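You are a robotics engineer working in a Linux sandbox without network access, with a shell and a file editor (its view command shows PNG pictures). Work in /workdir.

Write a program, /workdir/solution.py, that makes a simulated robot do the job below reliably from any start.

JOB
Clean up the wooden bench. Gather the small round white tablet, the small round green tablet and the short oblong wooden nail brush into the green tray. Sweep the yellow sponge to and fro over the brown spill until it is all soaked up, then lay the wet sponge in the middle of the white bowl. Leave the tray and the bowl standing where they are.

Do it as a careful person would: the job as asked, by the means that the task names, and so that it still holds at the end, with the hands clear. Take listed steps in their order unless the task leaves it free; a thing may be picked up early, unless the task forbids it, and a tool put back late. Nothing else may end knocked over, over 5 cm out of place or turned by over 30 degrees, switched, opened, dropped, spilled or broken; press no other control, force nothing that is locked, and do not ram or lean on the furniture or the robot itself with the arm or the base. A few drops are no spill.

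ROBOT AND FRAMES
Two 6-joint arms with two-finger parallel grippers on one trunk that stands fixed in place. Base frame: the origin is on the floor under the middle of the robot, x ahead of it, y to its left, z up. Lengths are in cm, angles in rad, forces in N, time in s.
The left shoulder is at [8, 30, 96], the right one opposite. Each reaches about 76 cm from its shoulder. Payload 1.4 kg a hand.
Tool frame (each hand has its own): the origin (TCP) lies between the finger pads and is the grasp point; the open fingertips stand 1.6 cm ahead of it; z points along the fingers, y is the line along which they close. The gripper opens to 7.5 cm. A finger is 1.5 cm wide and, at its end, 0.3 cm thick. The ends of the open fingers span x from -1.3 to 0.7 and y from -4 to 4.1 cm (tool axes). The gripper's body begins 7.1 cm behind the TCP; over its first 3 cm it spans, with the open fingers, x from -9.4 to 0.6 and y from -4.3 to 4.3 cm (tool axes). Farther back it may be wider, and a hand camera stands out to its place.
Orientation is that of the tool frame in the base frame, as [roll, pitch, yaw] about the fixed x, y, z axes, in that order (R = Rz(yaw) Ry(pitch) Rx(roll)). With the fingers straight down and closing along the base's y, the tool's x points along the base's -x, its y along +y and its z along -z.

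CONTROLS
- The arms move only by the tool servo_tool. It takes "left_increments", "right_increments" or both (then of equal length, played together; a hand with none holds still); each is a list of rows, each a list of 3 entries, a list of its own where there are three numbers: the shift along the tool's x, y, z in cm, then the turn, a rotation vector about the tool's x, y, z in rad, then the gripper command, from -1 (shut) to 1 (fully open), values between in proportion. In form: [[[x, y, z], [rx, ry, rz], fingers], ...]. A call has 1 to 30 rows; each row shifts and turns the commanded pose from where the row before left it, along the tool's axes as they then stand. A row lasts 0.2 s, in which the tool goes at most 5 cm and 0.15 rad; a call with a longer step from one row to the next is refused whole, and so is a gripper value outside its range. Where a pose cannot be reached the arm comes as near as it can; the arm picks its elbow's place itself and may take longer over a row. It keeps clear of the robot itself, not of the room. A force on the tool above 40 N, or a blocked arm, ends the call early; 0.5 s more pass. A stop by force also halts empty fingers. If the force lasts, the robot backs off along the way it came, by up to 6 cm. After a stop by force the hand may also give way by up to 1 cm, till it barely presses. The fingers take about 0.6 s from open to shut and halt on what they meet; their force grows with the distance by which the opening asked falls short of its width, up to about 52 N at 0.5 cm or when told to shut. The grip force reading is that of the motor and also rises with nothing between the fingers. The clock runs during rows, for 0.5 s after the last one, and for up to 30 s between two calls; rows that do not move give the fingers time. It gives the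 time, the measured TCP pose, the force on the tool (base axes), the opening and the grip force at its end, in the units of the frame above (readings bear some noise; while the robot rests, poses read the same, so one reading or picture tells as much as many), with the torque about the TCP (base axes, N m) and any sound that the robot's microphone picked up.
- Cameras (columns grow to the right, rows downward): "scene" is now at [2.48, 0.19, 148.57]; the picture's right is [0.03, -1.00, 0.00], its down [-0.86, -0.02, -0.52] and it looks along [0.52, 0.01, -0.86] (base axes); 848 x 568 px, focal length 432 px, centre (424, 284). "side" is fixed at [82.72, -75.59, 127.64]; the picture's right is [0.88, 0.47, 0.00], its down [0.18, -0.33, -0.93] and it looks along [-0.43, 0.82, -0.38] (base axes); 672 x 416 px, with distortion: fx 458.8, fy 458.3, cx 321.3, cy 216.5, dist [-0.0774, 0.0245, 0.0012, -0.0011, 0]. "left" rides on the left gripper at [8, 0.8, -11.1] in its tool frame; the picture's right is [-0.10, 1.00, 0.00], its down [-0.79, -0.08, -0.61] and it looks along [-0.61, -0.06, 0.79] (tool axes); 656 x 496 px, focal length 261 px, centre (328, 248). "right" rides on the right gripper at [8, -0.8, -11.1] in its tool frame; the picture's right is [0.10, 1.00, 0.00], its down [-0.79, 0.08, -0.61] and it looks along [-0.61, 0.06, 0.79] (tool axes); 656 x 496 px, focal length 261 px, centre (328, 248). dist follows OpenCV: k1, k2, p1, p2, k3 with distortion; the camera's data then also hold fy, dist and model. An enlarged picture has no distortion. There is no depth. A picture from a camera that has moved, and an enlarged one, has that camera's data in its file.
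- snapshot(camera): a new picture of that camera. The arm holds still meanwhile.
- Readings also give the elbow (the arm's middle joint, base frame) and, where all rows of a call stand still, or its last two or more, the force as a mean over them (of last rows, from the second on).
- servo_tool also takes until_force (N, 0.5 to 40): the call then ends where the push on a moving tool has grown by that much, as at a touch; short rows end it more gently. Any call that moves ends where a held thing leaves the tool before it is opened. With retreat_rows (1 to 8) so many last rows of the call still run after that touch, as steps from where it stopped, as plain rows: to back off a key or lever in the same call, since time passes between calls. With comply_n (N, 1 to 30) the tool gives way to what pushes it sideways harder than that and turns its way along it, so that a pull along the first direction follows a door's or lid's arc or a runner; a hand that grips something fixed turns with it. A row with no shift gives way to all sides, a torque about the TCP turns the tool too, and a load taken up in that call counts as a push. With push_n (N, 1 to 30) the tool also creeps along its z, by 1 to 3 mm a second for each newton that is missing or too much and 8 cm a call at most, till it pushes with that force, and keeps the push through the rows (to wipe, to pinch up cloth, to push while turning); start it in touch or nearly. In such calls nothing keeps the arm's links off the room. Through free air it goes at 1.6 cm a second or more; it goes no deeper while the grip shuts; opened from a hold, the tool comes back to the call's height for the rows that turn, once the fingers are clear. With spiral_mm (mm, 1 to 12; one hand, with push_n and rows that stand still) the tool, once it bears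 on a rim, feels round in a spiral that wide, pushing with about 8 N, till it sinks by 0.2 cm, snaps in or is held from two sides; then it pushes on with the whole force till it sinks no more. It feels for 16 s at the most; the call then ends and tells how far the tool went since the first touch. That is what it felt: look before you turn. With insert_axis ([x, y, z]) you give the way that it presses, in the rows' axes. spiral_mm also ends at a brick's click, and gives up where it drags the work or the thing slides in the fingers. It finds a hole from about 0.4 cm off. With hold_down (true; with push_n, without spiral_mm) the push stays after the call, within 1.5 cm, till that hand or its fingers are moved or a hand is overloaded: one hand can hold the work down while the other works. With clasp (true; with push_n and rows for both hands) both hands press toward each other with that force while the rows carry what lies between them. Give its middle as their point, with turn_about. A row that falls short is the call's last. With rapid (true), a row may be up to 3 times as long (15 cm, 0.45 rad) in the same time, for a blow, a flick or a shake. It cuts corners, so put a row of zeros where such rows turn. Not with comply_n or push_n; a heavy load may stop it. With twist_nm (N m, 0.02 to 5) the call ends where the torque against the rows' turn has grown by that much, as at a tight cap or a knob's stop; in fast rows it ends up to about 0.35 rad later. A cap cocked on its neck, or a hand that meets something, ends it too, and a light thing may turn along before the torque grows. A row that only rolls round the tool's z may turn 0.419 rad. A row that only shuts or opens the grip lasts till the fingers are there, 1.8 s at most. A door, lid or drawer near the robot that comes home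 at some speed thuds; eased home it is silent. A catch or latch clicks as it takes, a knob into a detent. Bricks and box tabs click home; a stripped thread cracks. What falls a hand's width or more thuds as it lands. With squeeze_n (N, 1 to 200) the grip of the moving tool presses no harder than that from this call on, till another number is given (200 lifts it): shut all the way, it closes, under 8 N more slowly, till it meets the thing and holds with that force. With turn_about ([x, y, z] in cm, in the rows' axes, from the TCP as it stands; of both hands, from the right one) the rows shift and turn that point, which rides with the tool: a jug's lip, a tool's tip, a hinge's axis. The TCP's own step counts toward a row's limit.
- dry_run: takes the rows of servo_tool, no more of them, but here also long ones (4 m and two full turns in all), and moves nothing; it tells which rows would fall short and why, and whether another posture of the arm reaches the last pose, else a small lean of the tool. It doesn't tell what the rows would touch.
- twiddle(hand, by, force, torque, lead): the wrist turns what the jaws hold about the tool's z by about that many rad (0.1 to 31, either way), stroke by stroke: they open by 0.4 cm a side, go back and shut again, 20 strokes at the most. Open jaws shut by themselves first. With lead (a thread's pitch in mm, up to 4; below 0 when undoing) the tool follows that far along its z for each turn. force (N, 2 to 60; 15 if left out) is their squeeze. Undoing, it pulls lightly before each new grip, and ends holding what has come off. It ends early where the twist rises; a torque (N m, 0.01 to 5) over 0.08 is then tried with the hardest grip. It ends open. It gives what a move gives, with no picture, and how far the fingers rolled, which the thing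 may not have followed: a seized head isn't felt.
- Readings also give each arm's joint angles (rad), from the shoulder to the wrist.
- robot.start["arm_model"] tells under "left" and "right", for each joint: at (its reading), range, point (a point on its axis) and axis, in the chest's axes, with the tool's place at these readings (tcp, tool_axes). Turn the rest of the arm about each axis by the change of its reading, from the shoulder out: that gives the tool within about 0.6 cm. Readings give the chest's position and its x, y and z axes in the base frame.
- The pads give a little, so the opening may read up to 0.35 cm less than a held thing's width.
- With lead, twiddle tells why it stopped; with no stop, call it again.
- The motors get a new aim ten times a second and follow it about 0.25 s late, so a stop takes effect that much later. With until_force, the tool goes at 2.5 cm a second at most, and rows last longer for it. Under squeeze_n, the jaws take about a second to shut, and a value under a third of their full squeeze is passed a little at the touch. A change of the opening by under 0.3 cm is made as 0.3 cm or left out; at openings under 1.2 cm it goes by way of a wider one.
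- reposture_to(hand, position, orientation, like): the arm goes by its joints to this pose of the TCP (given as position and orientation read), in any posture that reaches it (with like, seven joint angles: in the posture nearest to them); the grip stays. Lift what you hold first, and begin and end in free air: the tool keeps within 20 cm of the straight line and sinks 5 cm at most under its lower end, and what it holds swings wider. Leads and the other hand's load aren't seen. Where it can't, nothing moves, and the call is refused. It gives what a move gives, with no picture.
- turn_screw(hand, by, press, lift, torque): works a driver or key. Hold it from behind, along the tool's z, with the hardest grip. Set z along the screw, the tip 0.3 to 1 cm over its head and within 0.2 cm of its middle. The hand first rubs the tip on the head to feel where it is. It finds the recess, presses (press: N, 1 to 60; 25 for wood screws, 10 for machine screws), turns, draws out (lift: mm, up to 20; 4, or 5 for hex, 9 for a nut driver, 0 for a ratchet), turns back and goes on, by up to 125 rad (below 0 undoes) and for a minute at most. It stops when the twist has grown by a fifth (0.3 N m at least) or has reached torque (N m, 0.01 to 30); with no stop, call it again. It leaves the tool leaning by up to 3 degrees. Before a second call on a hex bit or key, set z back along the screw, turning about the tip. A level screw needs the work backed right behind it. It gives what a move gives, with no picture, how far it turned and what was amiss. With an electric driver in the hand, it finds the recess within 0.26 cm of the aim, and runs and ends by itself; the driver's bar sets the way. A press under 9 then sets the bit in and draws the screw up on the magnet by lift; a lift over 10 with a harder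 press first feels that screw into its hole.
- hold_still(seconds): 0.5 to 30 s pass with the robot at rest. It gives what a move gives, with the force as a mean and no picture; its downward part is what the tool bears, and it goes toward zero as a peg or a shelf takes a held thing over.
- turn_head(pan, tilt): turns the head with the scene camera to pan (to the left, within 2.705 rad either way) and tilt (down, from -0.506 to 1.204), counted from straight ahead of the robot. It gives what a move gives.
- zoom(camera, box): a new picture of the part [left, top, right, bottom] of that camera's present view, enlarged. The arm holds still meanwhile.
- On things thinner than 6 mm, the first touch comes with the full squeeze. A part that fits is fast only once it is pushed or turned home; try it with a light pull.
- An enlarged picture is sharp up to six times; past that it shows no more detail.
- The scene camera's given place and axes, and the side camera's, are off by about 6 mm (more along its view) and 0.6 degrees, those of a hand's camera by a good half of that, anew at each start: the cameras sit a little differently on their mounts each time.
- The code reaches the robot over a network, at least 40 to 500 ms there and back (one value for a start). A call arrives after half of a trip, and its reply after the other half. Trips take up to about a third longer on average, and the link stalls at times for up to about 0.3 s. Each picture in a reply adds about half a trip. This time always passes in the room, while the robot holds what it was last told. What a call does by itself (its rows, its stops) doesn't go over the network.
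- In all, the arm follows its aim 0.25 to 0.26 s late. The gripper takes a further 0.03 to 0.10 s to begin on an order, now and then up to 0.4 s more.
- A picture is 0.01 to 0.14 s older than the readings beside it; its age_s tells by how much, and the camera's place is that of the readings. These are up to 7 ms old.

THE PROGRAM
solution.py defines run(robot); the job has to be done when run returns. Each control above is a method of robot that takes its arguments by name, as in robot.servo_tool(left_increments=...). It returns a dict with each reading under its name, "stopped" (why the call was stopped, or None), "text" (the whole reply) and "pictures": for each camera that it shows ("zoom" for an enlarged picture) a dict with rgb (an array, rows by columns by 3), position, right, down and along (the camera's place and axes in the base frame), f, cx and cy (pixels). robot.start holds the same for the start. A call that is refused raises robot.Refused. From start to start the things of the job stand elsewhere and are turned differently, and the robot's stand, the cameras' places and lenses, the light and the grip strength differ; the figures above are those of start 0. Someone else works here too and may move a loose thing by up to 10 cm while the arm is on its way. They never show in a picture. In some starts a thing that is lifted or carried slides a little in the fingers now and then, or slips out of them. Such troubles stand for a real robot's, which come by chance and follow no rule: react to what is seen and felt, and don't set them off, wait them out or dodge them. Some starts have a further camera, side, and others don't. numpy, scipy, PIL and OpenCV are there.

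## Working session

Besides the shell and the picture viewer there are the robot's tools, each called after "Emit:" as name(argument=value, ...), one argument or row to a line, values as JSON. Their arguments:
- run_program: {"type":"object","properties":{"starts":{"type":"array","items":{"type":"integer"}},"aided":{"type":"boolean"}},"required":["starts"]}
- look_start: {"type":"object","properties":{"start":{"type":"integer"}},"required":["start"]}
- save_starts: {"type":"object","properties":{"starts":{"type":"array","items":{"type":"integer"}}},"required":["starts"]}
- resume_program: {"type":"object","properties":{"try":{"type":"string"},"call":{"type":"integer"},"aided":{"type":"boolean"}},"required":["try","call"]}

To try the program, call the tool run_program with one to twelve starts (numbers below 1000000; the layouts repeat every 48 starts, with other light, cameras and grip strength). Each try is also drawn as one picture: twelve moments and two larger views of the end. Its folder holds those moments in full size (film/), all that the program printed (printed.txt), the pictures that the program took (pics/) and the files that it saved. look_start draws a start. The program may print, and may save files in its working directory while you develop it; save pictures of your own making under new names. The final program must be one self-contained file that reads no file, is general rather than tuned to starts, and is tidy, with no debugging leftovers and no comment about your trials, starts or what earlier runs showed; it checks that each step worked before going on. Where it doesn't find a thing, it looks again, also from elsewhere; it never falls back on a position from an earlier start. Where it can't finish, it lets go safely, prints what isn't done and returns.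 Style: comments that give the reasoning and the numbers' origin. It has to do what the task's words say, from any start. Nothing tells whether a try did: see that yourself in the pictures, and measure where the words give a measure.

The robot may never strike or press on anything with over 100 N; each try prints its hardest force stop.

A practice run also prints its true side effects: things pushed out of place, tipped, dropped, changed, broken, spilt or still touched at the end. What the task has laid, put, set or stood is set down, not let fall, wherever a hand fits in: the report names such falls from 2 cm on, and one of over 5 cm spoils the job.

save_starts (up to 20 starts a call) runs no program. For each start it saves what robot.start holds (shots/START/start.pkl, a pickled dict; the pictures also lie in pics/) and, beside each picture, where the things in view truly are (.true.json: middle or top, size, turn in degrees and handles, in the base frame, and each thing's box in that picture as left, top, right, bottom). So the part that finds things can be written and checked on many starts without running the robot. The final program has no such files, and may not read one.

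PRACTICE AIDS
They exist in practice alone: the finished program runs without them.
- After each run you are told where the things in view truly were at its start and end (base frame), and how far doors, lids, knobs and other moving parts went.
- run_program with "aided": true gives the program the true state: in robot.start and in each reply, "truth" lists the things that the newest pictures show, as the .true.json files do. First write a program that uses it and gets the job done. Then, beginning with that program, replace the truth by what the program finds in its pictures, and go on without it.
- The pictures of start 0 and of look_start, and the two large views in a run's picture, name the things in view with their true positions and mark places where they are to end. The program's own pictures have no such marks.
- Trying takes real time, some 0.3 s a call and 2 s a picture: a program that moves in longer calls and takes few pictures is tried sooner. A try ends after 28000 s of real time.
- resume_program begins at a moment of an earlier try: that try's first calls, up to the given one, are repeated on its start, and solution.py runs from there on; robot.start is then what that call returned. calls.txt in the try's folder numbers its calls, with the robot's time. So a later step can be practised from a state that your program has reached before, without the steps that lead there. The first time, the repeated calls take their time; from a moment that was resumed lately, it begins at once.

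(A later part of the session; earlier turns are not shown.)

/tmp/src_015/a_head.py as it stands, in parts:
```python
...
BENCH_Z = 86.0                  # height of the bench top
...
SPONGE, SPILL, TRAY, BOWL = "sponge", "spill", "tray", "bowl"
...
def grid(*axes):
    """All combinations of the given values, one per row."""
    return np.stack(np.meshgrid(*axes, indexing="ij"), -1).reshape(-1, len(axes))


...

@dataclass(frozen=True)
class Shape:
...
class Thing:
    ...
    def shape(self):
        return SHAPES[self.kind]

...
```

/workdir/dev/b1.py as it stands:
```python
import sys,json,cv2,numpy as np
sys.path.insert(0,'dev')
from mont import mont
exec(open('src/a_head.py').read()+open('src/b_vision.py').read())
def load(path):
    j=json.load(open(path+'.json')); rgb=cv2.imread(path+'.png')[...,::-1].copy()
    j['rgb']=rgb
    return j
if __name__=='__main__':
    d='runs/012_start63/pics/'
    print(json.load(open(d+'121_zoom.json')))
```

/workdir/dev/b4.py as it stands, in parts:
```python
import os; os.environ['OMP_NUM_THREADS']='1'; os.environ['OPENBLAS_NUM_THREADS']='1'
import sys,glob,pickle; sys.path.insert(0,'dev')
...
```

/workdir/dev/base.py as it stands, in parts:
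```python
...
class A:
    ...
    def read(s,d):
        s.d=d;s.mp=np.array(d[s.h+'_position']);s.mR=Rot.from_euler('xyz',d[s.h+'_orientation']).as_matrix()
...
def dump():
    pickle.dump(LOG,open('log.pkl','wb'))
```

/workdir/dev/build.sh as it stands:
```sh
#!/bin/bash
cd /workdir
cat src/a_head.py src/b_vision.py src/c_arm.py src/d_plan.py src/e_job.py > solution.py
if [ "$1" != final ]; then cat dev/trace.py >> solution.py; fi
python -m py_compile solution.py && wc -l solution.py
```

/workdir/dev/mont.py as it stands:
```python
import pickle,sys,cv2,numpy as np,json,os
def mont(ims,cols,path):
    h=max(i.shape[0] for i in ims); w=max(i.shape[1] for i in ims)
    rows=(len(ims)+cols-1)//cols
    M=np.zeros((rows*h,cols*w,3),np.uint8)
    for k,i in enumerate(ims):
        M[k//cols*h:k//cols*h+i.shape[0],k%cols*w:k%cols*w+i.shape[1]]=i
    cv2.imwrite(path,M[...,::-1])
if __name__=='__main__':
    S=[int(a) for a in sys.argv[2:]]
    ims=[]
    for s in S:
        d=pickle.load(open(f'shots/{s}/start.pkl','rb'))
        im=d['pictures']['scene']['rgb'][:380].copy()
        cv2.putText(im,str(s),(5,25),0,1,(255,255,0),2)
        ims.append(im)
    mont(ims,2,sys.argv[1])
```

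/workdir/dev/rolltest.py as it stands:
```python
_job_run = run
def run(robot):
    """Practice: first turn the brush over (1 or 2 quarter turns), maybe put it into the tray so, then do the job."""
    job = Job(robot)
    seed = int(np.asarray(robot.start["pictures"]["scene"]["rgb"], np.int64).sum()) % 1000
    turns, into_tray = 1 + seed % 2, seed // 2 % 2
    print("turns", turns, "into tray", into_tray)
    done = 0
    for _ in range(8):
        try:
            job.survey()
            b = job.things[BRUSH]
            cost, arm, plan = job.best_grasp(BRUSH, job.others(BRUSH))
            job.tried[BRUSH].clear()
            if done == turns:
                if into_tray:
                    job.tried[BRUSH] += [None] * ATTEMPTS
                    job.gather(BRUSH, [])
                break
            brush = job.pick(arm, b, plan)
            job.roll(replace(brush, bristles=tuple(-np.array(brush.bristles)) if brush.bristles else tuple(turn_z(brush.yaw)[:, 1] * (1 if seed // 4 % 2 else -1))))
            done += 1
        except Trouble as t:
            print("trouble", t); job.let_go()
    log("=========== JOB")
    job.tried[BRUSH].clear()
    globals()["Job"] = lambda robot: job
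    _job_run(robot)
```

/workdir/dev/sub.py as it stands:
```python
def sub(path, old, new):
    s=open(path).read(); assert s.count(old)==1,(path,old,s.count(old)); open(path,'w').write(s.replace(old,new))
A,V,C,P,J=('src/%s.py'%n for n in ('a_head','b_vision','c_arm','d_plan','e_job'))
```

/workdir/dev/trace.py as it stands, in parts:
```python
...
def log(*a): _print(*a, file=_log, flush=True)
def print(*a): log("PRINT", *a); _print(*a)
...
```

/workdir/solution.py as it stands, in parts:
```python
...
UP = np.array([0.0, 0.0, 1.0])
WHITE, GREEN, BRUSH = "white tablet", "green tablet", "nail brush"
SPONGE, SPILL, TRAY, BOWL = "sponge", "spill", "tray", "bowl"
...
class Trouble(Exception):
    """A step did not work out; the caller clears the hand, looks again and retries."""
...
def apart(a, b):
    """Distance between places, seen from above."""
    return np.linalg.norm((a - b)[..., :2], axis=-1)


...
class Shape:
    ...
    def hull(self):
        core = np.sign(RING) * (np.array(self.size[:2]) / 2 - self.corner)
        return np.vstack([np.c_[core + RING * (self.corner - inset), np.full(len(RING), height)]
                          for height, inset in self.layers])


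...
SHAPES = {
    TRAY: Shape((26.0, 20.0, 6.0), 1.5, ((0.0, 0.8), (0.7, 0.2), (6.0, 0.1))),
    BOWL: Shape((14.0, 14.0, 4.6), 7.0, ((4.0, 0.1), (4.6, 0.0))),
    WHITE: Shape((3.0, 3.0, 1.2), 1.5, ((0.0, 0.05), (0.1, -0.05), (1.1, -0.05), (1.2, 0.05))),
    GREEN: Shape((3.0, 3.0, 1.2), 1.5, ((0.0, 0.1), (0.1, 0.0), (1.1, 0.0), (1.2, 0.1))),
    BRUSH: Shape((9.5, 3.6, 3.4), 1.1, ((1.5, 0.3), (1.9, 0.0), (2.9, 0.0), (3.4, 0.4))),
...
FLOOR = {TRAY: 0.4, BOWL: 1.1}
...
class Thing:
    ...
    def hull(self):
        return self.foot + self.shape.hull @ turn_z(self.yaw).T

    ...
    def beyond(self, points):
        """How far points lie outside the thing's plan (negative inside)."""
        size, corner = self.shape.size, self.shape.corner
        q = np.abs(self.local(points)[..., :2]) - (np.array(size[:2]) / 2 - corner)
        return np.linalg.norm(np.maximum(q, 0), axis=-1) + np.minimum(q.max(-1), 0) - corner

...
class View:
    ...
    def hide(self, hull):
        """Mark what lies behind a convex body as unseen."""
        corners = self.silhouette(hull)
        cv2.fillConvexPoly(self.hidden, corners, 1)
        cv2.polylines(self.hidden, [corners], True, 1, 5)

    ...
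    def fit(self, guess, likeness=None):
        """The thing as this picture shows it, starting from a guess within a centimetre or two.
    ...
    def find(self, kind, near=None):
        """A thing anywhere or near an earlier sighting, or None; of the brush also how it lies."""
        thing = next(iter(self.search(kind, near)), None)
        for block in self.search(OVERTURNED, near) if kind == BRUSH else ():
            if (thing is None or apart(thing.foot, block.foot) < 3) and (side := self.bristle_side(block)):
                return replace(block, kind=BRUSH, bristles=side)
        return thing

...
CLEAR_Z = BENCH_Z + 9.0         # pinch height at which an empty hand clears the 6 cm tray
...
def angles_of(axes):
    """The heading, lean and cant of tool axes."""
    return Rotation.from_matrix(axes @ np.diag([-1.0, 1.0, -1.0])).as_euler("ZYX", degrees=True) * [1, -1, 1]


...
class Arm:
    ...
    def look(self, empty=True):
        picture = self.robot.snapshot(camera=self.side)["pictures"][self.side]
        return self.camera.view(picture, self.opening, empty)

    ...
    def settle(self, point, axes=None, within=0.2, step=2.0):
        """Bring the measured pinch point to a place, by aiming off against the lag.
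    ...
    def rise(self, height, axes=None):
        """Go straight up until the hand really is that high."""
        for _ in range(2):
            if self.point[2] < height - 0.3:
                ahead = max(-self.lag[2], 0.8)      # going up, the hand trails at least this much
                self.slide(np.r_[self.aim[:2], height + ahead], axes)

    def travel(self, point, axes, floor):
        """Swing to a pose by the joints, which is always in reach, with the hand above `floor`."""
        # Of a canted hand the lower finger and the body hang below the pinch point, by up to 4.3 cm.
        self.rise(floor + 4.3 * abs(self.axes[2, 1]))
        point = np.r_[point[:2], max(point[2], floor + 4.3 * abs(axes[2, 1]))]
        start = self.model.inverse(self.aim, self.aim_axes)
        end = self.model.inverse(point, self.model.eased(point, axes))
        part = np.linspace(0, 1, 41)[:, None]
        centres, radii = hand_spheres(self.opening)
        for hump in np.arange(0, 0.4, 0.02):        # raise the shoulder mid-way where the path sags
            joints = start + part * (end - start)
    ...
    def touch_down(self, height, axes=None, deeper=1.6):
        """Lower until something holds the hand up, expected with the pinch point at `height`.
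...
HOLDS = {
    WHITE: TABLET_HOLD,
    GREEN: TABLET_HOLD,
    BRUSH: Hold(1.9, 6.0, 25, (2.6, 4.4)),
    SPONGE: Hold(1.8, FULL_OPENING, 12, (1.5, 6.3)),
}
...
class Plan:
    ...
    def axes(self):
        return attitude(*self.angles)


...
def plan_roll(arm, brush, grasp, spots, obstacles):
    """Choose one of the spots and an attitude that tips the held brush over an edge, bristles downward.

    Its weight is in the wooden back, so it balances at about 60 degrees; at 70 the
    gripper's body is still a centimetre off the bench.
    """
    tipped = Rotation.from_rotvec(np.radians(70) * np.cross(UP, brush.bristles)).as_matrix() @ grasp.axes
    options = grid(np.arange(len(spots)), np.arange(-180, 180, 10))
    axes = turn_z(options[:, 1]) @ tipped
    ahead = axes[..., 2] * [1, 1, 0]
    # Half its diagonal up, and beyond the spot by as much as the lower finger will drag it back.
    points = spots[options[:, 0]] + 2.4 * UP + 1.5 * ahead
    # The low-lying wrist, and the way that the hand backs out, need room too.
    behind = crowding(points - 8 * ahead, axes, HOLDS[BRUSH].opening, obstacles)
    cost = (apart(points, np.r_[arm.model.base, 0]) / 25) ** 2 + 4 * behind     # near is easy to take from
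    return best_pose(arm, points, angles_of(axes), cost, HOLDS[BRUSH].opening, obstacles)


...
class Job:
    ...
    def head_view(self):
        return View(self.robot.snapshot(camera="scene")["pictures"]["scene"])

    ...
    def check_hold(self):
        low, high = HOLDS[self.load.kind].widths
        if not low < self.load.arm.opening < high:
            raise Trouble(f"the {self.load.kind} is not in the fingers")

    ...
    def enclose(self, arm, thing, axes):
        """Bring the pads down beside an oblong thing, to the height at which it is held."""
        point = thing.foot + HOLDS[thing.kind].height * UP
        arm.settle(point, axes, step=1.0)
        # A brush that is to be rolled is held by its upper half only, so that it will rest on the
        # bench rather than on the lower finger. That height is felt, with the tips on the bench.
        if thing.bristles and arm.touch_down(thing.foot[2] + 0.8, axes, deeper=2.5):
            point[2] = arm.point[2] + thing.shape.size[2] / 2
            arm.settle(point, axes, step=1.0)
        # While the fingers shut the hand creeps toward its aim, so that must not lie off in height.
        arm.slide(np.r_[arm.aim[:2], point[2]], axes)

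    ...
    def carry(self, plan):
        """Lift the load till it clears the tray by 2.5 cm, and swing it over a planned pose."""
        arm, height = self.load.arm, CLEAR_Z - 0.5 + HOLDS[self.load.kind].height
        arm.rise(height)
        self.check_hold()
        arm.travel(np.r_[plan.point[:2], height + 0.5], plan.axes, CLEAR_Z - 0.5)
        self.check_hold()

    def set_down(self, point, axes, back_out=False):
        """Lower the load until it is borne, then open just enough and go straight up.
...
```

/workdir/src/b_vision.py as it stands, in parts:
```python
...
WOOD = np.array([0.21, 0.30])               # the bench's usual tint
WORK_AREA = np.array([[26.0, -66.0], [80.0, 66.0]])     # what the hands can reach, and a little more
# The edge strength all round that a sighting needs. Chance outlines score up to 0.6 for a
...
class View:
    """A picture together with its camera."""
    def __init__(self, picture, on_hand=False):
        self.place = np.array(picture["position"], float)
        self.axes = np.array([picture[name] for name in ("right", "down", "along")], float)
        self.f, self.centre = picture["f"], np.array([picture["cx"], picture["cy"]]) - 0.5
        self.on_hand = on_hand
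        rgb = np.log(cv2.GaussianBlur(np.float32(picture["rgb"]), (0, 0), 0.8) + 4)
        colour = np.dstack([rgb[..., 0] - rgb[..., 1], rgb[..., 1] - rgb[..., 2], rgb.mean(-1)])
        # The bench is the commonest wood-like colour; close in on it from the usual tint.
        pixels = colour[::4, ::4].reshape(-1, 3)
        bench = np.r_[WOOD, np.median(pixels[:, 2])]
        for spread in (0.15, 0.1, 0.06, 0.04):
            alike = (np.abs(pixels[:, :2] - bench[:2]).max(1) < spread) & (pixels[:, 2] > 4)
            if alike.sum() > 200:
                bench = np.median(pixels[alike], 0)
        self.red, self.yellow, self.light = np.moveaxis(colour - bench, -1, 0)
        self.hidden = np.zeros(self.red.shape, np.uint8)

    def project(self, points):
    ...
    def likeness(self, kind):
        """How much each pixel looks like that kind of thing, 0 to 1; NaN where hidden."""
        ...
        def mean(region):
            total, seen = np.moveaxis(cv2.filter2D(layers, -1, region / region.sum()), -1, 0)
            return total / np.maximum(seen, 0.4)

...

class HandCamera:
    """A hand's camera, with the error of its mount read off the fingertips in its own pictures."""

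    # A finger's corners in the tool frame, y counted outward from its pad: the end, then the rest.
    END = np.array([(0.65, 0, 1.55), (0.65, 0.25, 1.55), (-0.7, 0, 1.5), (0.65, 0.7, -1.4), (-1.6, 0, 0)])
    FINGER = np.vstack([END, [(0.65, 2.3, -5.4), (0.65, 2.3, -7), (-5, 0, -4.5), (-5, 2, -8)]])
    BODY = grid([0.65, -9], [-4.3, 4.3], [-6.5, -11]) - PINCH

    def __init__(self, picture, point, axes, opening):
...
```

```bash
cd /workdir && for s in 108 106 109; do echo == $s; grep "^roll\|^   nail\|PRINT\|JOB\|find nail brush hand -> nail\|set_grip 0\|^set_down.*[ -][67][0-9]\.\]" runs/017_start$s/log.txt | cut -c1-130 | uniq | head -60; done; ls runs/017_start109/pics/*.png | xargs -n1 basename | tr '\n' ' '
```

```text
== 108
PRINT turns 2 into tray 1
   nail [51.69  5.   86.  ] yaw 71 m 0.80
  find nail brush hand -> nail [50.9   5.18 86.39] yaw 72 m 0.73
  find nail brush hand -> nail [50.89  5.36 86.25] yaw 71 m 0.83
    set_grip 0 -> None at [51.02  5.34 88.11] lag [-0.08 -0.04 -0.04] ang [71. -7. -5.] w 3.60 t 37
roll nail [50.89  5.36 86.25] yaw 71 m 0.83 BRISTLES [ 0.95 -0.32 -0.  ]
set_down [42.78 16.46 88.4 ] axes[-82.  -2.  65.]
   nail [42.15 15.74 86.  ] yaw 92 m 0.85
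  find nail brush hand -> nail [42.41 16.31 86.22] yaw 92 m 0.45 BRISTLES [ 1.    0.03 -0.  ]
    set_grip 0 -> None at [42.4  16.28 87.99] lag [-0.11 -0.05 -0.27] ang [-88.  -0.  -0.] w 3.37 t 93
roll nail [42.41 16.31 86.22] yaw 92 m 0.45 BRISTLES [-1.   -0.03  0.  ]
set_down [43.55 16.69 88.4 ] axes[-78.   0.  70.]
   nail [43.25 16.   86.  ] yaw 98 m 0.86 BRISTLES [ 0.99  0.13 -0.  ]
  find nail brush hand -> nail [42.64 17.53 87.07] yaw 96 m 0.50 BRISTLES [ 0.99  0.11 -0.  ]
    set_grip 0 -> None at [42.71 17.47 88.14] lag [-0.13  0.01 -0.14] ang [-84.  -0.  -0.] w 3.50 t 146
=========== JOB
   nail [48.45 32.83 86.4 ] yaw 1 m 0.90 BRISTLES [-0.02  1.    0.  ]
    set_grip 0 -> None at [36.63  2.27 86.76] lag [-0.11  0.03  0.12] ang [-40.   0.  -0.] w 3.10 t 190
   nail [48.43 32.79 86.4 ] yaw 1 m 0.91 BRISTLES [-0.01  1.    0.  ]
    set_grip 0 -> None at [59.4  12.89 87.31] lag [-0.04  0.15  0.31] ang [-20.  28.   0.] w 3.04 t 239
   nail [48.43 32.79 86.4 ] yaw 1 m 0.91 BRISTLES [-0.01  1.    0.  ]
  find nail brush hand -> nail [47.67 33.08 86.89] yaw -0 m 0.78 BRISTLES [0. 1. 0.]
    set_grip 0 -> None at [47.73 33.12 88.99] lag [-0.27  0.1   0.29] ang [-0.  0. -0.] w 2.74 t 284
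PRINT Starting over, as something is under the left hand.
   nail [51.17 28.48 86.4 ] yaw 133 m 0.92 BRISTLES [-0.74 -0.68  0.  ]
  find nail brush hand -> nail [49.73 28.12 86.52] yaw 133 m 0.81 BRISTLES [-0.74 -0.68  0.  ]
    set_grip 0 -> None at [49.8  28.12 89.05] lag [-0.17  0.16  0.09] ang [-47.  -2.   5.] w 3.37 t 344
   nail [46.1  10.08 86.  ] yaw 151 m 0.84 BRISTLES [-0.48 -0.88  0.  ]
  find nail brush hand -> nail [45.06  9.51 85.19] yaw 149 m 0.69 BRISTLES [-0.52 -0.85  0.  ]
PRINT Starting over, as something is under the left hand.
   nail [46.1  10.11 86.  ] yaw 151 m 0.85 BRISTLES [-0.49 -0.87  0.  ]
  find nail brush hand -> nail [45.31  9.3  85.19] yaw 149 m 0.70 BRISTLES [-0.51 -0.86  0.  ]
PRINT Starting over, as something is under the left hand.
   nail [46.13 10.11 86.  ] yaw 151 m 0.83 BRISTLES [-0.49 -0.87  0.  ]
  find nail brush hand -> nail [45.6   9.15 85.17] yaw 149 m 0.71 BRISTLES [-0.51 -0.86  0.  ]
PRINT Starting over, as something is under the left hand.
   nail [46.12 10.09 86.  ] yaw 150 m 0.84 BRISTLES [-0.49 -0.87  0.  ]
  find nail brush hand -> nail [45.11  9.49 85.31] yaw 148 m 0.70 BRISTLES [-0.52 -0.85  0.  ]
PRINT Starting over, as something is under the left hand.
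   nail [46.11 10.11 86.  ] yaw 150 m 0.84 BRISTLES [-0.5  -0.87  0.  ]
  find nail brush hand -> nail [45.78  8.8  84.91] yaw 149 m 0.63 BRISTLES [-0.52 -0.85  0.  ]
PRINT Starting over, as something is under the left hand.
   nail [46.11 10.08 86.  ] yaw 151 m 0.83 BRISTLES [-0.49 -0.87  0.  ]
  find nail brush hand -> nail [45.3   9.31 85.28] yaw 149 m 0.68 BRISTLES [-0.51 -0.86  0.  ]
PRINT Starting over, as something is under the left hand.
   nail [46.09 10.06 86.  ] yaw 150 m 0.84 BRISTLES [-0.49 -0.87  0.  ]
    set_grip 0 -> None at [ 51.28 -20.23  88.53] lag [0.06 0.01 0.07] ang [ 9. 15. -0.] w 3.43 t 496
   nail [46.09 10.11 86.  ] yaw 150 m 0.84 BRISTLES [-0.5  -0.86  0.  ]
PRINT Not done: the nail brush is not in the tray, or is overturned.
== 106
PRINT turns 2 into tray 1
   nail [40.79  9.83 86.  ] yaw 86 m 0.74
  find nail brush hand -> nail [41.3   7.31 86.37] yaw 84 m 0.79
  find nail brush hand -> nail [41.19  7.22 86.48] yaw 84 m 0.76
    set_grip 0 -> None at [41.07  7.35 88.46] lag [0.03 0.04 0.08] ang [-96.  -0.   0.] w 3.57 t 25
roll nail [41.19  7.22 86.48] yaw 84 m 0.76 BRISTLES [-0.99  0.1   0.  ]
set_down [47.44 16.96 88.4 ] axes[-56.   0.  70.]
   nail [47.5  18.06 86.  ] yaw 121 m 0.86
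  find nail brush hand -> nail [49.39 17.27 86.62] yaw 120 m 0.50 BRISTLES [ 0.87  0.49 -0.  ]
    set_grip 0 -> None at [49.2  17.34 88.8 ] lag [-0.15  0.04  0.12] ang [-60.   0.  -0.] w 3.37 t 64
roll nail [49.39 17.27 86.62] yaw 120 m 0.50 BRISTLES [-0.87 -0.49  0.  ]
set_down [48.55 18.13 88.4 ] axes[-61.   0.  70.]
   nail [49.68 19.24 86.  ] yaw 112 m 0.82 BRISTLES [-0.93 -0.37  0.  ]
  find nail brush hand -> nail [51.09 18.4  86.65] yaw 112 m 0.46 BRISTLES [-0.93 -0.38  0.  ]
    set_grip 0 -> None at [52.34 18.18 88.74] lag [ 1.01 -0.4  -0.07] ang [-68.   2.   2.] w 3.47 t 112
PRINT trouble the left arm stopped short (stopped in row 5 (left hand): the held thing left the tool; the commanded pose is now th
   nail [44.68 16.85 86.  ] yaw 103 m 0.58 BRISTLES [-0.98 -0.22  0.  ]
  find nail brush hand -> nail [45.4 14.9 86.5] yaw 95 m 0.46 BRISTLES [-1.   -0.08  0.  ]
    set_grip 0 -> None at [45.42 14.83 88.94] lag [-0.05 -0.    0.21] ang [-85.   0.   0.] w 3.37 t 146
=========== JOB
   nail [50.13 36.89 86.4 ] yaw 136 m 0.62
    set_grip 0 -> None at [43.73 -2.33 87.45] lag [ 0.15 -0.01  0.22] ang [-40.   8.   0.] w 3.09 t 182
   nail [50.12 36.89 86.4 ] yaw 136 m 0.61
    set_grip 0 -> None at [60.09  4.6  88.69] lag [0.13 0.21 0.37] ang [-25.  31.   0.] w 2.99 t 223
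   nail [50.13 36.91 86.4 ] yaw 136 m 0.62
    set_grip 0 -> None at [ 57.24 -20.04  89.73] lag [-0.16 -0.05  0.26] ang [10. 25.  0.] w 3.06 t 264
   nail [50.13 36.91 86.4 ] yaw 136 m 0.62
== 109
PRINT turns 1 into tray 1
   nail [46.43  2.25 86.  ] yaw 14 m 0.83
  find nail brush hand -> nail [46.61  3.1  86.48] yaw 13 m 0.77
  find nail brush hand -> nail [46.61  3.18 86.61] yaw 13 m 0.76
    set_grip 0 -> None at [46.67  3.16 88.04] lag [-0.06 -0.07 -0.47] ang [13. 12.  0.] w 3.55 t 33
roll nail [46.61  3.18 86.61] yaw 13 m 0.76 BRISTLES [ 0.22 -0.98 -0.  ]
set_down [45.21  5.56 88.4 ] axes[-49.   4.  71.]
   nail [42.87  3.16 86.  ] yaw 134 m 0.89
  find nail brush hand -> nail [44.1   4.42 86.27] yaw 131 m 0.59 BRISTLES [ 0.75  0.66 -0.  ]
    set_grip 0 -> None at [44.16  4.37 88.92] lag [0.   0.02 0.33] ang [-49.   5.   0.] w 3.37 t 83
=========== JOB
   nail [52.02 23.52 86.4 ] yaw 137 m 0.90
    set_grip 0 -> None at [49.96 -3.4  87.17] lag [-0.06  0.06  0.12] ang [-40.  25.   0.] w 2.98 t 124
   nail [47.51 15.83 86.4 ] yaw 139 m 0.67
    set_grip 0 -> None at [68.02 11.71 87.43] lag [ 0.06 -0.1   0.46] ang [-30.  43.   2.] w 2.99 t 167
   nail [47.24 15.79 86.4 ] yaw 137 m 0.60
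    set_grip 0 -> None at [ 56.53 -25.25  88.44] lag [-0.08 -0.23 -0.05] ang [12. 17. -0.] w 3.76 t 207
PRINT Starting over, as the bowl is not where it was.
   nail [47.23 15.79 86.4 ] yaw 137 m 0.58
    set_grip 0 -> None at [ 56.22 -25.58  88.05] lag [-0.1  -0.1  -0.42] ang [12. 17. -0.] w 4.03 t 285
PRINT Starting over, as the bowl is not where it was.
   nail [47.23 15.8  86.4 ] yaw 137 m 0.58
    set_grip 0 -> None at [ 56.85 -25.65  87.97] lag [ 0.11 -0.17 -0.11] ang [13. 18. -0.] w 4.17 t 333
PRINT Starting over, as the bowl is not where it was.
   nail [47.25 15.78 86.4 ] yaw 137 m 0.61
    set_grip 0 -> None at [ 56.28 -26.12  88.09] lag [ 0.06 -0.04 -0.03] ang [13. 33.  0.] w 3.94 t 380
PRINT Starting over, as the bowl is not where it was.
   nail [47.23 15.79 86.4 ] yaw 138 m 0.58
    set_grip 0 -> None at [ 56.84 -26.38  88.25] lag [ 0.27 -0.    0.2 ] ang [13. 38. -2.] w 3.76 t 424
PRINT Starting over, as the bowl is not where it was.
   nail [47.23 15.79 86.4 ] yaw 137 m 0.58
    set_grip 0 -> None at [ 56.4  -26.85  87.91] lag [ 0.09  0.01 -0.24] ang [11. 35. -7.] w 4.05 t 469
PRINT Starting over, as the bowl is not where it was.
   nail [47.23 15.79 86.4 ] yaw 138 m 0.58
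    set_grip 0 -> None at [ 57.26 -27.15  88.22] lag [-0.11 -0.01 -0.36] ang [11. 17. -7.] w 4.00 t 514
   nail [47.23 15.8  86.4 ] yaw 137 m 0.58
000_left.png 000_right.png 000_scene.png 000_side.png 007_scene.png 010_left.png 012_left.png 042_scene.png 045_left.png 063_scene.png 075_scene.png 078_left.png 081_left.png 087_left.png 092_scene.png 104_scene.png 106_left.png 120_scene.png 131_scene.png 132_zoom.png 134_right.png 136_right.png 159_zoom.png 160_right.png 173_scene.png 174_zoom.png 175_zoom.png 177_right.png 180_right.png 190_zoom.png 191_right.png 204_scene.png 205_zoom.png 206_zoom.png 208_right.png 214_right.png 224_zoom.png 225_right.png 239_scene.png 240_zoom.png 241_zoom.png 243_right.png 247_right.png 257_zoom.png 258_right.png 271_scene.png 272_zoom.png 273_zoom.png 275_right.png 278_right.png 290_zoom.png 291_right.png 304_scene.png 305_zoom.png 306_zoom.png 308_right.png 312_right.png 323_zoom.png 324_right.png 337_scene.png 338_zoom.png 339_zoom.png 341_right.png 343_right.png 353_zoom.png 354_right.png 368_scene.png 369_zoom.png 
```

```bash
cd /workdir && awk '/t 284$/{f=1} f{print; n++} n>62{exit}' runs/017_start108/log.txt | cut -c1-175 | grep -v "^   \(bowl\|white\|green\|spong\|spill\)\|find \(white\|green\|sponge\)\|rise"; echo; awk '/t 207$/{f=1} f{print; n++} n>25{exit}' runs/017_start109/log.txt | cut -c1-175; python - <<'EOF'
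import sys; sys.path.insert(0,'dev')
from mont import mont
import cv2
d='runs/017_start109/pics/'
mont([cv2.imread(d+n+'.png')[...,::-1] for n in ('160_right','191_right','258_right','354_right')],2,'dev/a.png')
EOF
```

```text
    set_grip 0 -> None at [47.73 33.12 88.99] lag [-0.27  0.1   0.29] ang [-0.  0. -0.] w 2.74 t 284
    travel [43.41 14.01 96.9 ] axes[ 90.   0. -70.] 94.50 -> None at [43.25 14.23 97.63] lag [-0.17  0.22 -0.91] ang [ 90.   1. -69.] w 2.74 t 290
    settle [42.88 14.22 97.63] axes[ 90.   0. -70.] -> None at [42.8  14.25 97.11] lag [-0.16  0.14 -0.52] ang [ 90.   1. -69.] w 2.74 t 292
PRINT Starting over, as something is under the left hand.
    travel [47.79 33.09 96.9 ] axes[-0.  1.  0.] 94.50 -> None at [47.64 33.06 96.84] lag [-0.15 -0.03 -0.06] ang [-0.  6.  1.] w 2.74 t 301
    settle [47.79 33.09 96.84] axes[-0.  1.  0.] -> None at [47.62 33.1  96.85] lag [-0.25  0.    0.01] ang [-0.  6.  1.] w 2.74 t 302
    set_grip 7.50 -> None at [47.51 32.96 94.44] lag [-0.41 -0.13  3.32] ang [-0.  3.  0.] w 7.46 t 307
    travel [18. 52. 97.] axes[60. -0.  0.] 95.00 -> None at [18.14 52.09 96.99] lag [ 0.14  0.09 -0.01] ang [59. -1.  0.] w 7.46 t 312
survey -> None 
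   tray[45.73 25.86 86.  ] yaw 146 m 0.85
   nail [51.17 28.48 86.4 ] yaw 133 m 0.92 BRISTLES [-0.74 -0.68  0.  ]
    set_grip 6.00 -> None at [18.14 52.09 96.99] lag [ 0.14  0.09 -0.01] ang [59. -1.  0.] w 7.46 t 312
    travel [51.17 28.48 95.  ] axes[-47.  -3.   5.] 95.00 -> None at [51.2  28.47 95.42] lag [ 0.03 -0.01  0.05] ang [-47.   1.   8.] w 5.97 t 319
  find nail brush hand -> nail [49.73 28.12 86.52] yaw 133 m 0.81 BRISTLES [-0.74 -0.68  0.  ]
    settle [49.73 28.12 92.12] axes[-47.  -3.   5.] -> None at [49.8  28.06 92.23] lag [-0.13  0.25 -0.02] ang [-48.  -2.   5.] w 5.97 t 325
    settle [49.73 28.12 88.42] axes[-47.  -3.   5.] -> None at [49.55 28.16 88.16] lag [-0.44  0.11 -0.55] ang [-47.  -3.   4.] w 5.97 t 332
    touch_down 87.32 axes[-47.  -3.   5.] -> True at [49.76 28.15 87.26] lag [-0.23  0.1   0.15] ang [-47.  -2.   5.] w 5.97 t 336
    settle [49.73 28.12 88.96] axes[-47.  -3.   5.] -> None at [49.88 28.08 89.25] lag [-0.09  0.12  0.28] ang [-48.  -2.   5.] w 5.97 t 340
    set_grip 0 -> None at [49.8  28.12 89.05] lag [-0.17  0.16  0.09] ang [-47.  -2.   5.] w 3.37 t 344
    travel [43.03  9.02 96.9 ] axes[-45.  -1.  75.] 94.50 -> None at [42.68  9.11 98.61] lag [-0.36  0.08 -0.04] ang [-45.   9.  73.] w 3.37 t 349
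    settle [42.03  8.77 98.61] axes[-45.  -1.  75.] -> None at [42.01  8.9  97.74] lag [-0.19  0.17 -0.87] ang [-45.  10.  73.] w 3.37 t 350
    settle [42.03  8.77 90.6 ] axes[-45.  -1.  75.] -> None at [41.88  8.95 90.71] lag [-0.24  0.26  0.11] ang [-45.   0.  74.] w 3.37 t 353
    touch_down 89.10 axes[-45.  -1.  75.] -> True at [41.94  8.81 88.47] lag [-0.18  0.12  0.25] ang [-45.  -0.  75.] w 3.37 t 358
    set_grip 5.60 -> None at [42.19  8.71 89.71] lag [0.06 0.02 1.49] ang [-46.  -0.  76.] w 5.54 t 360
    travel [18. 52. 97.] axes[60. -0.  0.] 95.00 -> None at [17.75 52.38 96.86] lag [-0.26  0.38 -0.14] ang [60. -0.  0.] w 5.58 t 370
survey -> None 
   tray[45.76 25.89 86.  ] yaw 146 m 0.84
   nail [46.1  10.08 86.  ] yaw 151 m 0.84 BRISTLES [-0.48 -0.88  0.  ]
    set_grip 6.00 -> None at [17.75 52.38 96.86] lag [-0.26  0.38 -0.14] ang [60. -0.  0.] w 5.58 t 370
    travel [46.1  10.08 95.  ] axes[-29.   3.  -2.] 95.00 -> None at [45.89 10.22 95.38] lag [-0.2   0.14  0.19] ang [-29.   8.  -2.] w 5.97 t 378
  find nail brush hand -> nail [45.06  9.51 85.19] yaw 149 m 0.69 BRISTLES [-0.52 -0.85  0.  ]
PRINT Starting over, as something is under the left hand.
    travel [18. 52. 97.] axes[60. -0.  0.] 95.00 -> None at [17.93 52.03 96.75] lag [-0.07  0.03 -0.25] ang [60. -0. -0.] w 5.97 t 387
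survey -> None 
   tray[45.75 25.89 86.  ] yaw 146 m 0.85

    set_grip 0 -> None at [ 56.53 -25.25  88.44] lag [-0.08 -0.23 -0.05] ang [12. 17. -0.] w 3.76 t 207
    rise 90.21 -> None at [ 56.56 -25.16  91.37] lag [-0.05 -0.14  0.35] ang [12. 18. -0.] w 3.59 t 209
    settle [ 53.49 -20.27  90.8 ] axes[ 9. 17.  0.] -> None at [ 53.35 -20.23  90.13] lag [-0.16 -0.03 -0.67] ang [ 9. 16.  0.] w 3.59 t 211
    touch_down 88.80 axes[ 9. 17.  0.] -> True at [ 53.38 -20.28  88.34] lag [-0.14 -0.08  0.28] ang [ 9. 17.  0.] w 3.60 t 216
    rise 90.80 -> None at [ 53.3  -20.22  91.12] lag [-0.19  0.04 -0.48] ang [ 9. 17.  1.] w 3.59 t 241
    rise 96.30 -> None at [ 53.39 -20.19  97.36] lag [-0.1   0.07  0.26] ang [ 9. 17.  1.] w 3.59 t 242
    rise 94.56 -> None at [ 53.39 -20.19  97.36] lag [-0.1   0.07  0.26] ang [ 9. 17.  1.] w 3.59 t 242
    travel [ 60.61 -38.5   96.8 ] axes[-15.  25.   0.] 94.50 -> None at [ 60.6  -38.32  97.04] lag [-0.02  0.18  0.24] ang [-15.  29.   1.] w 3.59 t 245
leftovers -> [] 
  find bowl hand -> None
PRINT Starting over, as the bowl is not where it was.
    rise 96.30 -> None at [ 60.6  -38.32  97.04] lag [-0.02  0.18  0.24] ang [-15.  29.   1.] w 3.59 t 245
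    rise 94.54 -> None at [ 60.6  -38.32  97.04] lag [-0.02  0.18  0.24] ang [-15.  29.   1.] w 3.59 t 245
    travel [ 56.5  -25.21  96.8 ] axes[11. 17.  0.] 94.50 -> None at [ 56.48 -25.46  96.48] lag [-0.02 -0.25 -0.32] ang [11. 20. -0.] w 3.59 t 247
    settle [ 56.5  -25.21  96.48] axes[11. 17.  0.] -> None at [ 56.43 -25.39  95.87] lag [-0.07 -0.31 -0.6 ] ang [11. 19. -0.] w 3.59 t 249
    settle [ 56.5  -25.21  90.41] axes[11. 17.  0.] -> None at [ 56.3  -25.25  90.66] lag [-0.24 -0.19  0.25] ang [11. 17. -0.] w 3.59 t 250
    touch_down 88.91 axes[11. 17.  0.] -> True at [ 56.41 -25.24  88.1 ] lag [-0.13 -0.18  0.47] ang [11. 17. -0.] w 3.60 t 255
    set_grip 7.30 -> None at [ 56.42 -25.24  88.15] lag [-0.12 -0.19  0.52] ang [11. 17. -0.] w 7.31 t 257
    rise 95.00 -> None at [ 56.44 -25.37  95.81] lag [-0.09 -0.31  0.01] ang [11. 19. -0.] w 7.31 t 259
    rise 95.00 -> None at [18.28 52.39 96.65] lag [ 0.28  0.39 -0.35] ang [60. -0.  0.] w 4.28 t 259
    rise 95.00 -> None at [ 56.44 -25.37  95.81] lag [-0.09 -0.31  0.01] ang [11. 19. -0.] w 7.31 t 259
    rise 95.01 -> None at [ 56.44 -25.37  95.81] lag [-0.09 -0.31  0.01] ang [11. 19. -0.] w 7.31 t 259
    travel [ 18. -52.  97.] axes[-60.  -0.   0.] 95.00 -> None at [ 18.18 -52.1   96.8 ] lag [ 0.18 -0.1  -0.2 ] ang [-60.  -1.   0.] w 7.31 t 263
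survey -> None 
   tray[52.25 24.48 86.  ] yaw 89 m 0.85
   bowl[ 60.58 -38.82  86.  ] yaw 1 m 0.70
```

View /workdir/dev/a.png

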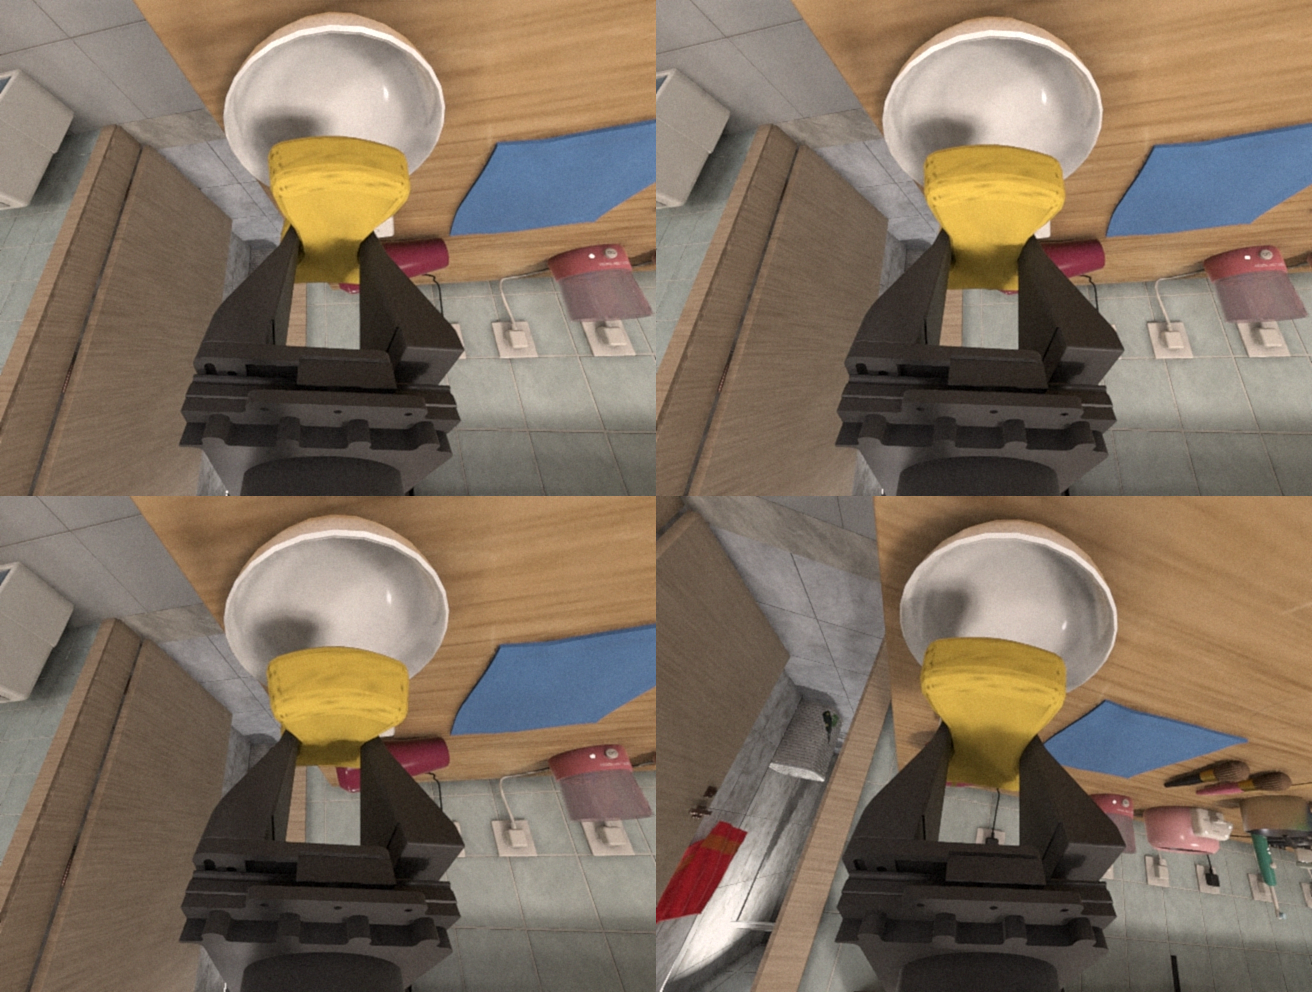

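```bash
cd /workdir && python - <<'EOF'
import sys; sys.path.insert(0,'dev')
from b1 import *
np.set_printoptions(precision=2,suppress=True)
ims=[]
for n in ('134_right','160_right','354_right'):
    p=load('runs/017_start109/pics/'+n); v=View(p,True)
    rgb=np.log(np.float32(p['rgb'])+4); col=np.dstack([rgb[...,0]-rgb[...,1],rgb[...,1]-rgb[...,2],rgb.mean(-1)])
    print(n,'ref',np.median((col-np.dstack([v.red,v.yellow,v.light])).reshape(-1,3),0),'bench patch',np.median(col[20:80,480:600].reshape(-1,3),0),'bowl',np.median(col[60:110,330:400].reshape(-1,3),0))
    ims.append(np.dstack([np.uint8(255*np.nan_to_num(v.likeness(BOWL)))]*3))
mont(ims,3,'dev/a.png')
EOF
```

```text
134_right ref [0.25 0.35 4.93] bench patch [0.24 0.33 5.05] bowl [0.25 0.81 4.83]
160_right ref [0.17 0.19 4.62] bench patch [0.25 0.36 4.97] bowl [0.07 0.05 5.32]
354_right ref [0.25 0.36 4.84] bench patch [0.26 0.37 4.84] bowl [0.07 0.05 5.18]
```

```bash
cd /workdir && cp src/b_vision.py /tmp/b_old.py && python - <<'EOF'
import sys; sys.path.insert(0,'dev')
from sub import *
sub(V,'''        # The bench is the commonest wood-like colour; close in on it from the usual tint.
        pixels = colour[::4, ::4].reshape(-1, 3)
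        bench = np.r_[WOOD, np.median(pixels[:, 2])]
        for spread in (0.15, 0.1, 0.06, 0.04):
            alike = (np.abs(pixels[:, :2] - bench[:2]).max(1) < spread) & (pixels[:, 2] > 4)
            if alike.sum() > 200:
                bench = np.median(pixels[alike], 0)
        self.red, self.yellow, self.light = np.moveaxis(colour - bench, -1, 0)
        self.hidden = np.zeros(self.red.shape, np.uint8)
''','''        self.red, self.yellow, self.light = np.moveaxis(colour - self.bench_colour(colour), -1, 0)
        self.hidden = np.zeros(self.red.shape, np.uint8)

    def bench_colour(self, colour):
        """The commonest wood-like colour where the bench top should be; there is other wood in the room."""
        pixels = grid(*(np.arange(0, size, 4) for size in colour.shape[1::-1]))
        rays = np.c_[(pixels - self.centre) / self.f, np.ones(len(pixels))] @ self.axes
        spots = self.place + rays * (BENCH_Z - self.place[2]) / np.minimum(rays[:, 2:], -1e-3)
        colours = colour[pixels[:, 1], pixels[:, 0]]
        on_bench = ((spots[:, :2] > BENCH_TOP[0]) & (spots[:, :2] < BENCH_TOP[1])).all(1) & (colours[:, 2] > 4)
        bench = np.r_[WOOD, np.median(colours[:, 2])]
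        for spread in (0.15, 0.1, 0.06, 0.04):      # close in on it from the usual tint
            alike = on_bench & (np.abs(colours[:, :2] - bench[:2]).max(1) < spread)
            if alike.sum() > 100:
                bench = np.median(colours[alike], 0)
        return bench
''')
sub(V,'''WORK_AREA = ''','''BENCH_TOP = np.array([[38.0, -44.0], [85.0, 80.0]])     # a part of it, wherever the robot stands
WORK_AREA = ''')
EOF
cat > dev/ref.py <<'EOF'
import os; os.environ['OMP_NUM_THREADS']='1'; os.environ['OPENBLAS_NUM_THREADS']='1'
import sys,glob,pickle; sys.path.insert(0,'dev')
from b1 import *
from multiprocessing import Pool
cv2.setNumThreads(1)
old={}; exec(open('src/a_head.py').read().replace('@dataclass(frozen=True)','')+open('/tmp/b_old.py').read().split('class HandCamera')[0],old) if False else None
def oldref(colour):
    pixels = colour[::4, ::4].reshape(-1, 3)
    bench = np.r_[WOOD, np.median(pixels[:, 2])]
    for spread in (0.15, 0.1, 0.06, 0.04):
        alike = (np.abs(pixels[:, :2] - bench[:2]).max(1) < spread) & (pixels[:, 2] > 4)
        if alike.sum() > 200: bench = np.median(pixels[alike], 0)
    return bench
def one(f):
    p=load(f[:-4]); v=View(p)
    rgb = np.log(cv2.GaussianBlur(np.float32(p["rgb"]), (0, 0), 0.8) + 4)
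    colour = np.dstack([rgb[..., 0] - rgb[..., 1], rgb[..., 1] - rgb[..., 2], rgb.mean(-1)])
    return f,oldref(colour),v.bench_colour(colour)
if __name__=='__main__':
    F=[f for p in sys.argv[1:] for f in sorted(glob.glob(p+'/pics/*.png')) if 'side' not in f and '/000_' not in f]
    with Pool() as P: R=P.map(one,F,8)
    pickle.dump(R,open('dev/ref.pkl','wb'))
    np.set_printoptions(precision=3,suppress=True)
    for cam in ('scene','zoom','left','right'):
        d=np.array([n-o for f,o,n in R if cam in f]); print(cam,len(d),'mean',d.mean(0),'p95',np.percentile(abs(d),95,0),'max',abs(d).max(0))
    for f,o,n in sorted(R,key=lambda r:-abs(r[1]-r[2])[:2].max())[:25]: print(f,o,n)
EOF
time python dev/ref.py 'runs/009*' 'runs/01[0-7]*'
```

```text
scene 590 mean [-0.001 -0.001  0.034] p95 [0.002 0.004 0.045] max [0.003 0.006 0.054]
zoom 222 mean [0.    0.    0.001] p95 [0.001 0.002 0.011] max [0.002 0.002 0.021]
left 640 mean [ 0.     0.001 -0.   ] p95 [0.002 0.004 0.032] max [0.005 0.011 0.093]
right 225 mean [0.003 0.006 0.013] p95 [0.003 0.006 0.016] max [0.086 0.172 0.306]
runs/017_start109/pics/324_right.png [0.169 0.186 4.573] [0.255 0.358 4.878]
runs/017_start109/pics/291_right.png [0.174 0.19  4.613] [0.257 0.361 4.907]
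runs/017_start109/pics/160_right.png [0.174 0.192 4.619] [0.257 0.361 4.924]
runs/017_start109/pics/225_right.png [0.174 0.191 4.61 ] [0.257 0.36  4.916]
runs/017_start109/pics/258_right.png [0.176 0.192 4.532] [0.257 0.361 4.839]
runs/017_start109/pics/191_right.png [0.174 0.191 4.631] [0.256 0.358 4.936]
runs/015_start99/pics/080_left.png [0.154 0.263 4.95 ] [0.16  0.274 4.928]
runs/009_start12/pics/127_right.png [0.157 0.249 5.058] [0.159 0.259 5.072]
runs/015_start99/pics/083_left.png [0.157 0.266 4.818] [0.161 0.275 4.797]
runs/015_start102/pics/217_left.png [0.183 0.272 4.831] [0.188 0.281 4.816]
runs/017_start110/pics/043_left.png [0.185 0.258 5.139] [0.188 0.266 5.045]
runs/016_start108/pics/511_right.png [0.162 0.258 4.958] [0.163 0.264 4.964]
runs/016_start108/pics/445_right.png [0.163 0.259 4.775] [0.166 0.266 4.775]
runs/015_start99/pics/194_left.png [0.154 0.263 4.905] [0.155 0.269 4.931]
runs/012_start60/pics/082_left.png [0.175 0.221 5.024] [0.177 0.227 4.999]
runs/016_start102/pics/050_left.png [0.184 0.263 4.951] [0.188 0.269 4.883]
runs/017_start108/pics/318_right.png [0.163 0.26  4.848] [0.164 0.266 4.853]
runs/016_start108/pics/367_right.png [0.163 0.259 4.8  ] [0.166 0.265 4.8  ]
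runs/012_start60/pics/080_left.png [0.172 0.217 5.067] [0.175 0.223 5.026]
runs/016_start102/pics/046_left.png [0.184 0.263 4.95 ] [0.187 0.269 4.907]
runs/017_start102/pics/085_scene.png [0.161 0.26  4.836] [0.16  0.255 4.886]
runs/016_start108/pics/287_right.png [0.163 0.258 4.812] [0.166 0.264 4.812]
runs/016_start102/pics/064_left.png [0.184 0.262 4.941] [0.187 0.268 4.9  ]
runs/016_start108/pics/336_right.png [0.163 0.258 4.798] [0.166 0.264 4.799]
runs/012_start60/pics/159_right.png [0.174 0.213 5.11 ] [0.176 0.219 5.12 ]
real	0m53.885s
user	1m37.039s
sys	0m7.931s
```

```bash
cd /workdir && python - <<'EOF'
import sys; sys.path.insert(0,'dev')
from sub import *
sub(J,'''        arm, height = self.load.arm, CLEAR_Z - 0.5 + HOLDS[self.load.kind].height
        arm.rise(height)
        self.check_hold()
        arm.travel(np.r_[plan.point[:2], height + 0.5], plan.axes, CLEAR_Z - 0.5)
''','''        arm, kind = self.load.arm, self.load.kind
        tilt = np.linalg.norm(plan.axes[2] - self.load.grasp.axes[2])       # one end then hangs lower
        height = CLEAR_Z - 0.5 + HOLDS[kind].height + tilt * SHAPES[kind].size[0] / 4
        arm.rise(height)
        self.check_hold()
        arm.travel(np.r_[plan.point[:2], height + 0.5], plan.axes, height - 1)
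''')
sub(J,'''        # A brush that is to be rolled is held by its upper half only, so that it will rest on the
        # bench rather than on the lower finger. That height is felt, with the tips on the bench.
        if thing.bristles and arm.touch_down(thing.foot[2] + 0.8, axes, deeper=2.5):
            point[2] = arm.point[2] + thing.shape.size[2] / 2
''','''        # The ragged outline of an overturned brush tells its height badly, so the tips feel for the bench.
        if thing.bristles and arm.touch_down(thing.foot[2] + 0.8, axes, deeper=2.5):
            point[2] = arm.point[2] - 0.6 + HOLDS[BRUSH].height
''')
sub(P,'''    ahead = axes[..., 2] * [1, 1, 0]
    # Half its diagonal up, and beyond the spot by as much as the lower finger will drag it back.
    points = spots[options[:, 0]] + 2.4 * UP + 1.5 * ahead
''','''    points, ahead = spots[options[:, 0]] + 2.4 * UP, axes[..., 2] * [1, 1, 0]       # half the diagonal up
''')
sub(P,'''    cost = (apart(points, np.r_[arm.model.base, 0]) / 25) ** 2 + 4 * behind     # near is easy to take from
''','''    # It has to be taken again, so near the arm is best, and clear of things even if it rolls 4 cm on.
    cost = (apart(points, np.r_[arm.model.base, 0]) / 25) ** 2 + 4 * behind
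    cost += sum(np.maximum(7 - thing.beyond(points + 4 * ahead), 0) for thing in obstacles)
''')
sub(J,'''        for _ in range(2):
            # Both as the hand sees them, since the sponge may have shifted in the fingers.
            view = arm.look(empty=False)
            held = view.fit(Thing(SPONGE, arm.point - HOLDS[SPONGE].height * UP, angles_of(arm.axes)[0]))
            view.hide(held.hull())
            bowl = view.find(BOWL, bowl)
            if bowl is None:
                raise Trouble("the bowl is not where it was")
            offset = arm.point - held.foot if held.match > 0.4 else HOLDS[SPONGE].height * UP
            target = bowl.foot + FLOOR[BOWL] * UP + offset
            if apart(target, arm.point) < 3:
                break
            arm.settle(np.r_[target[:2], arm.point[2]], put.axes, within=0.5)
        self.set_down(target, put.axes)
''','''        self.stow(bowl, put.axes)

    def stow(self, bowl, axes):
        """Lay the sponge, which is held over the bowl, in its middle."""
        arm = self.load.arm
        for _ in range(2):
            # Both as the hand sees them, since the sponge may have shifted in the fingers.
            view = arm.look(empty=False)
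            held = view.fit(Thing(SPONGE, arm.point - HOLDS[SPONGE].height * UP, angles_of(arm.axes)[0]))
            view.hide(held.hull())
            seen = view.find(BOWL, bowl)
            if seen is None and (seen := self.head_view().find(BOWL, bowl)):
                seen = replace(seen, foot=seen.foot + self.load.offset)
            if seen is None:
                raise Trouble("the bowl is not where it was")
            offset = arm.point - held.foot if held.match > 0.4 else HOLDS[SPONGE].height * UP
            bowl, target = seen, seen.foot + FLOOR[BOWL] * UP + offset
            if apart(target, arm.point) < 3:
                break
            arm.settle(np.r_[target[:2], arm.point[2]], axes, within=0.5)
        self.set_down(target, axes)
''')
s=open('dev/rolltest.py').read()
s=s.replace("turns, into_tray = 1 + seed % 2, seed // 2 % 2","turns, into_tray = 1 + seed % 2, 0")
open('dev/rolltest.py','w').write(s)
EOF
dev/build.sh && cat dev/rolltest.py >> solution.py
```

```text
1330 solution.py
```

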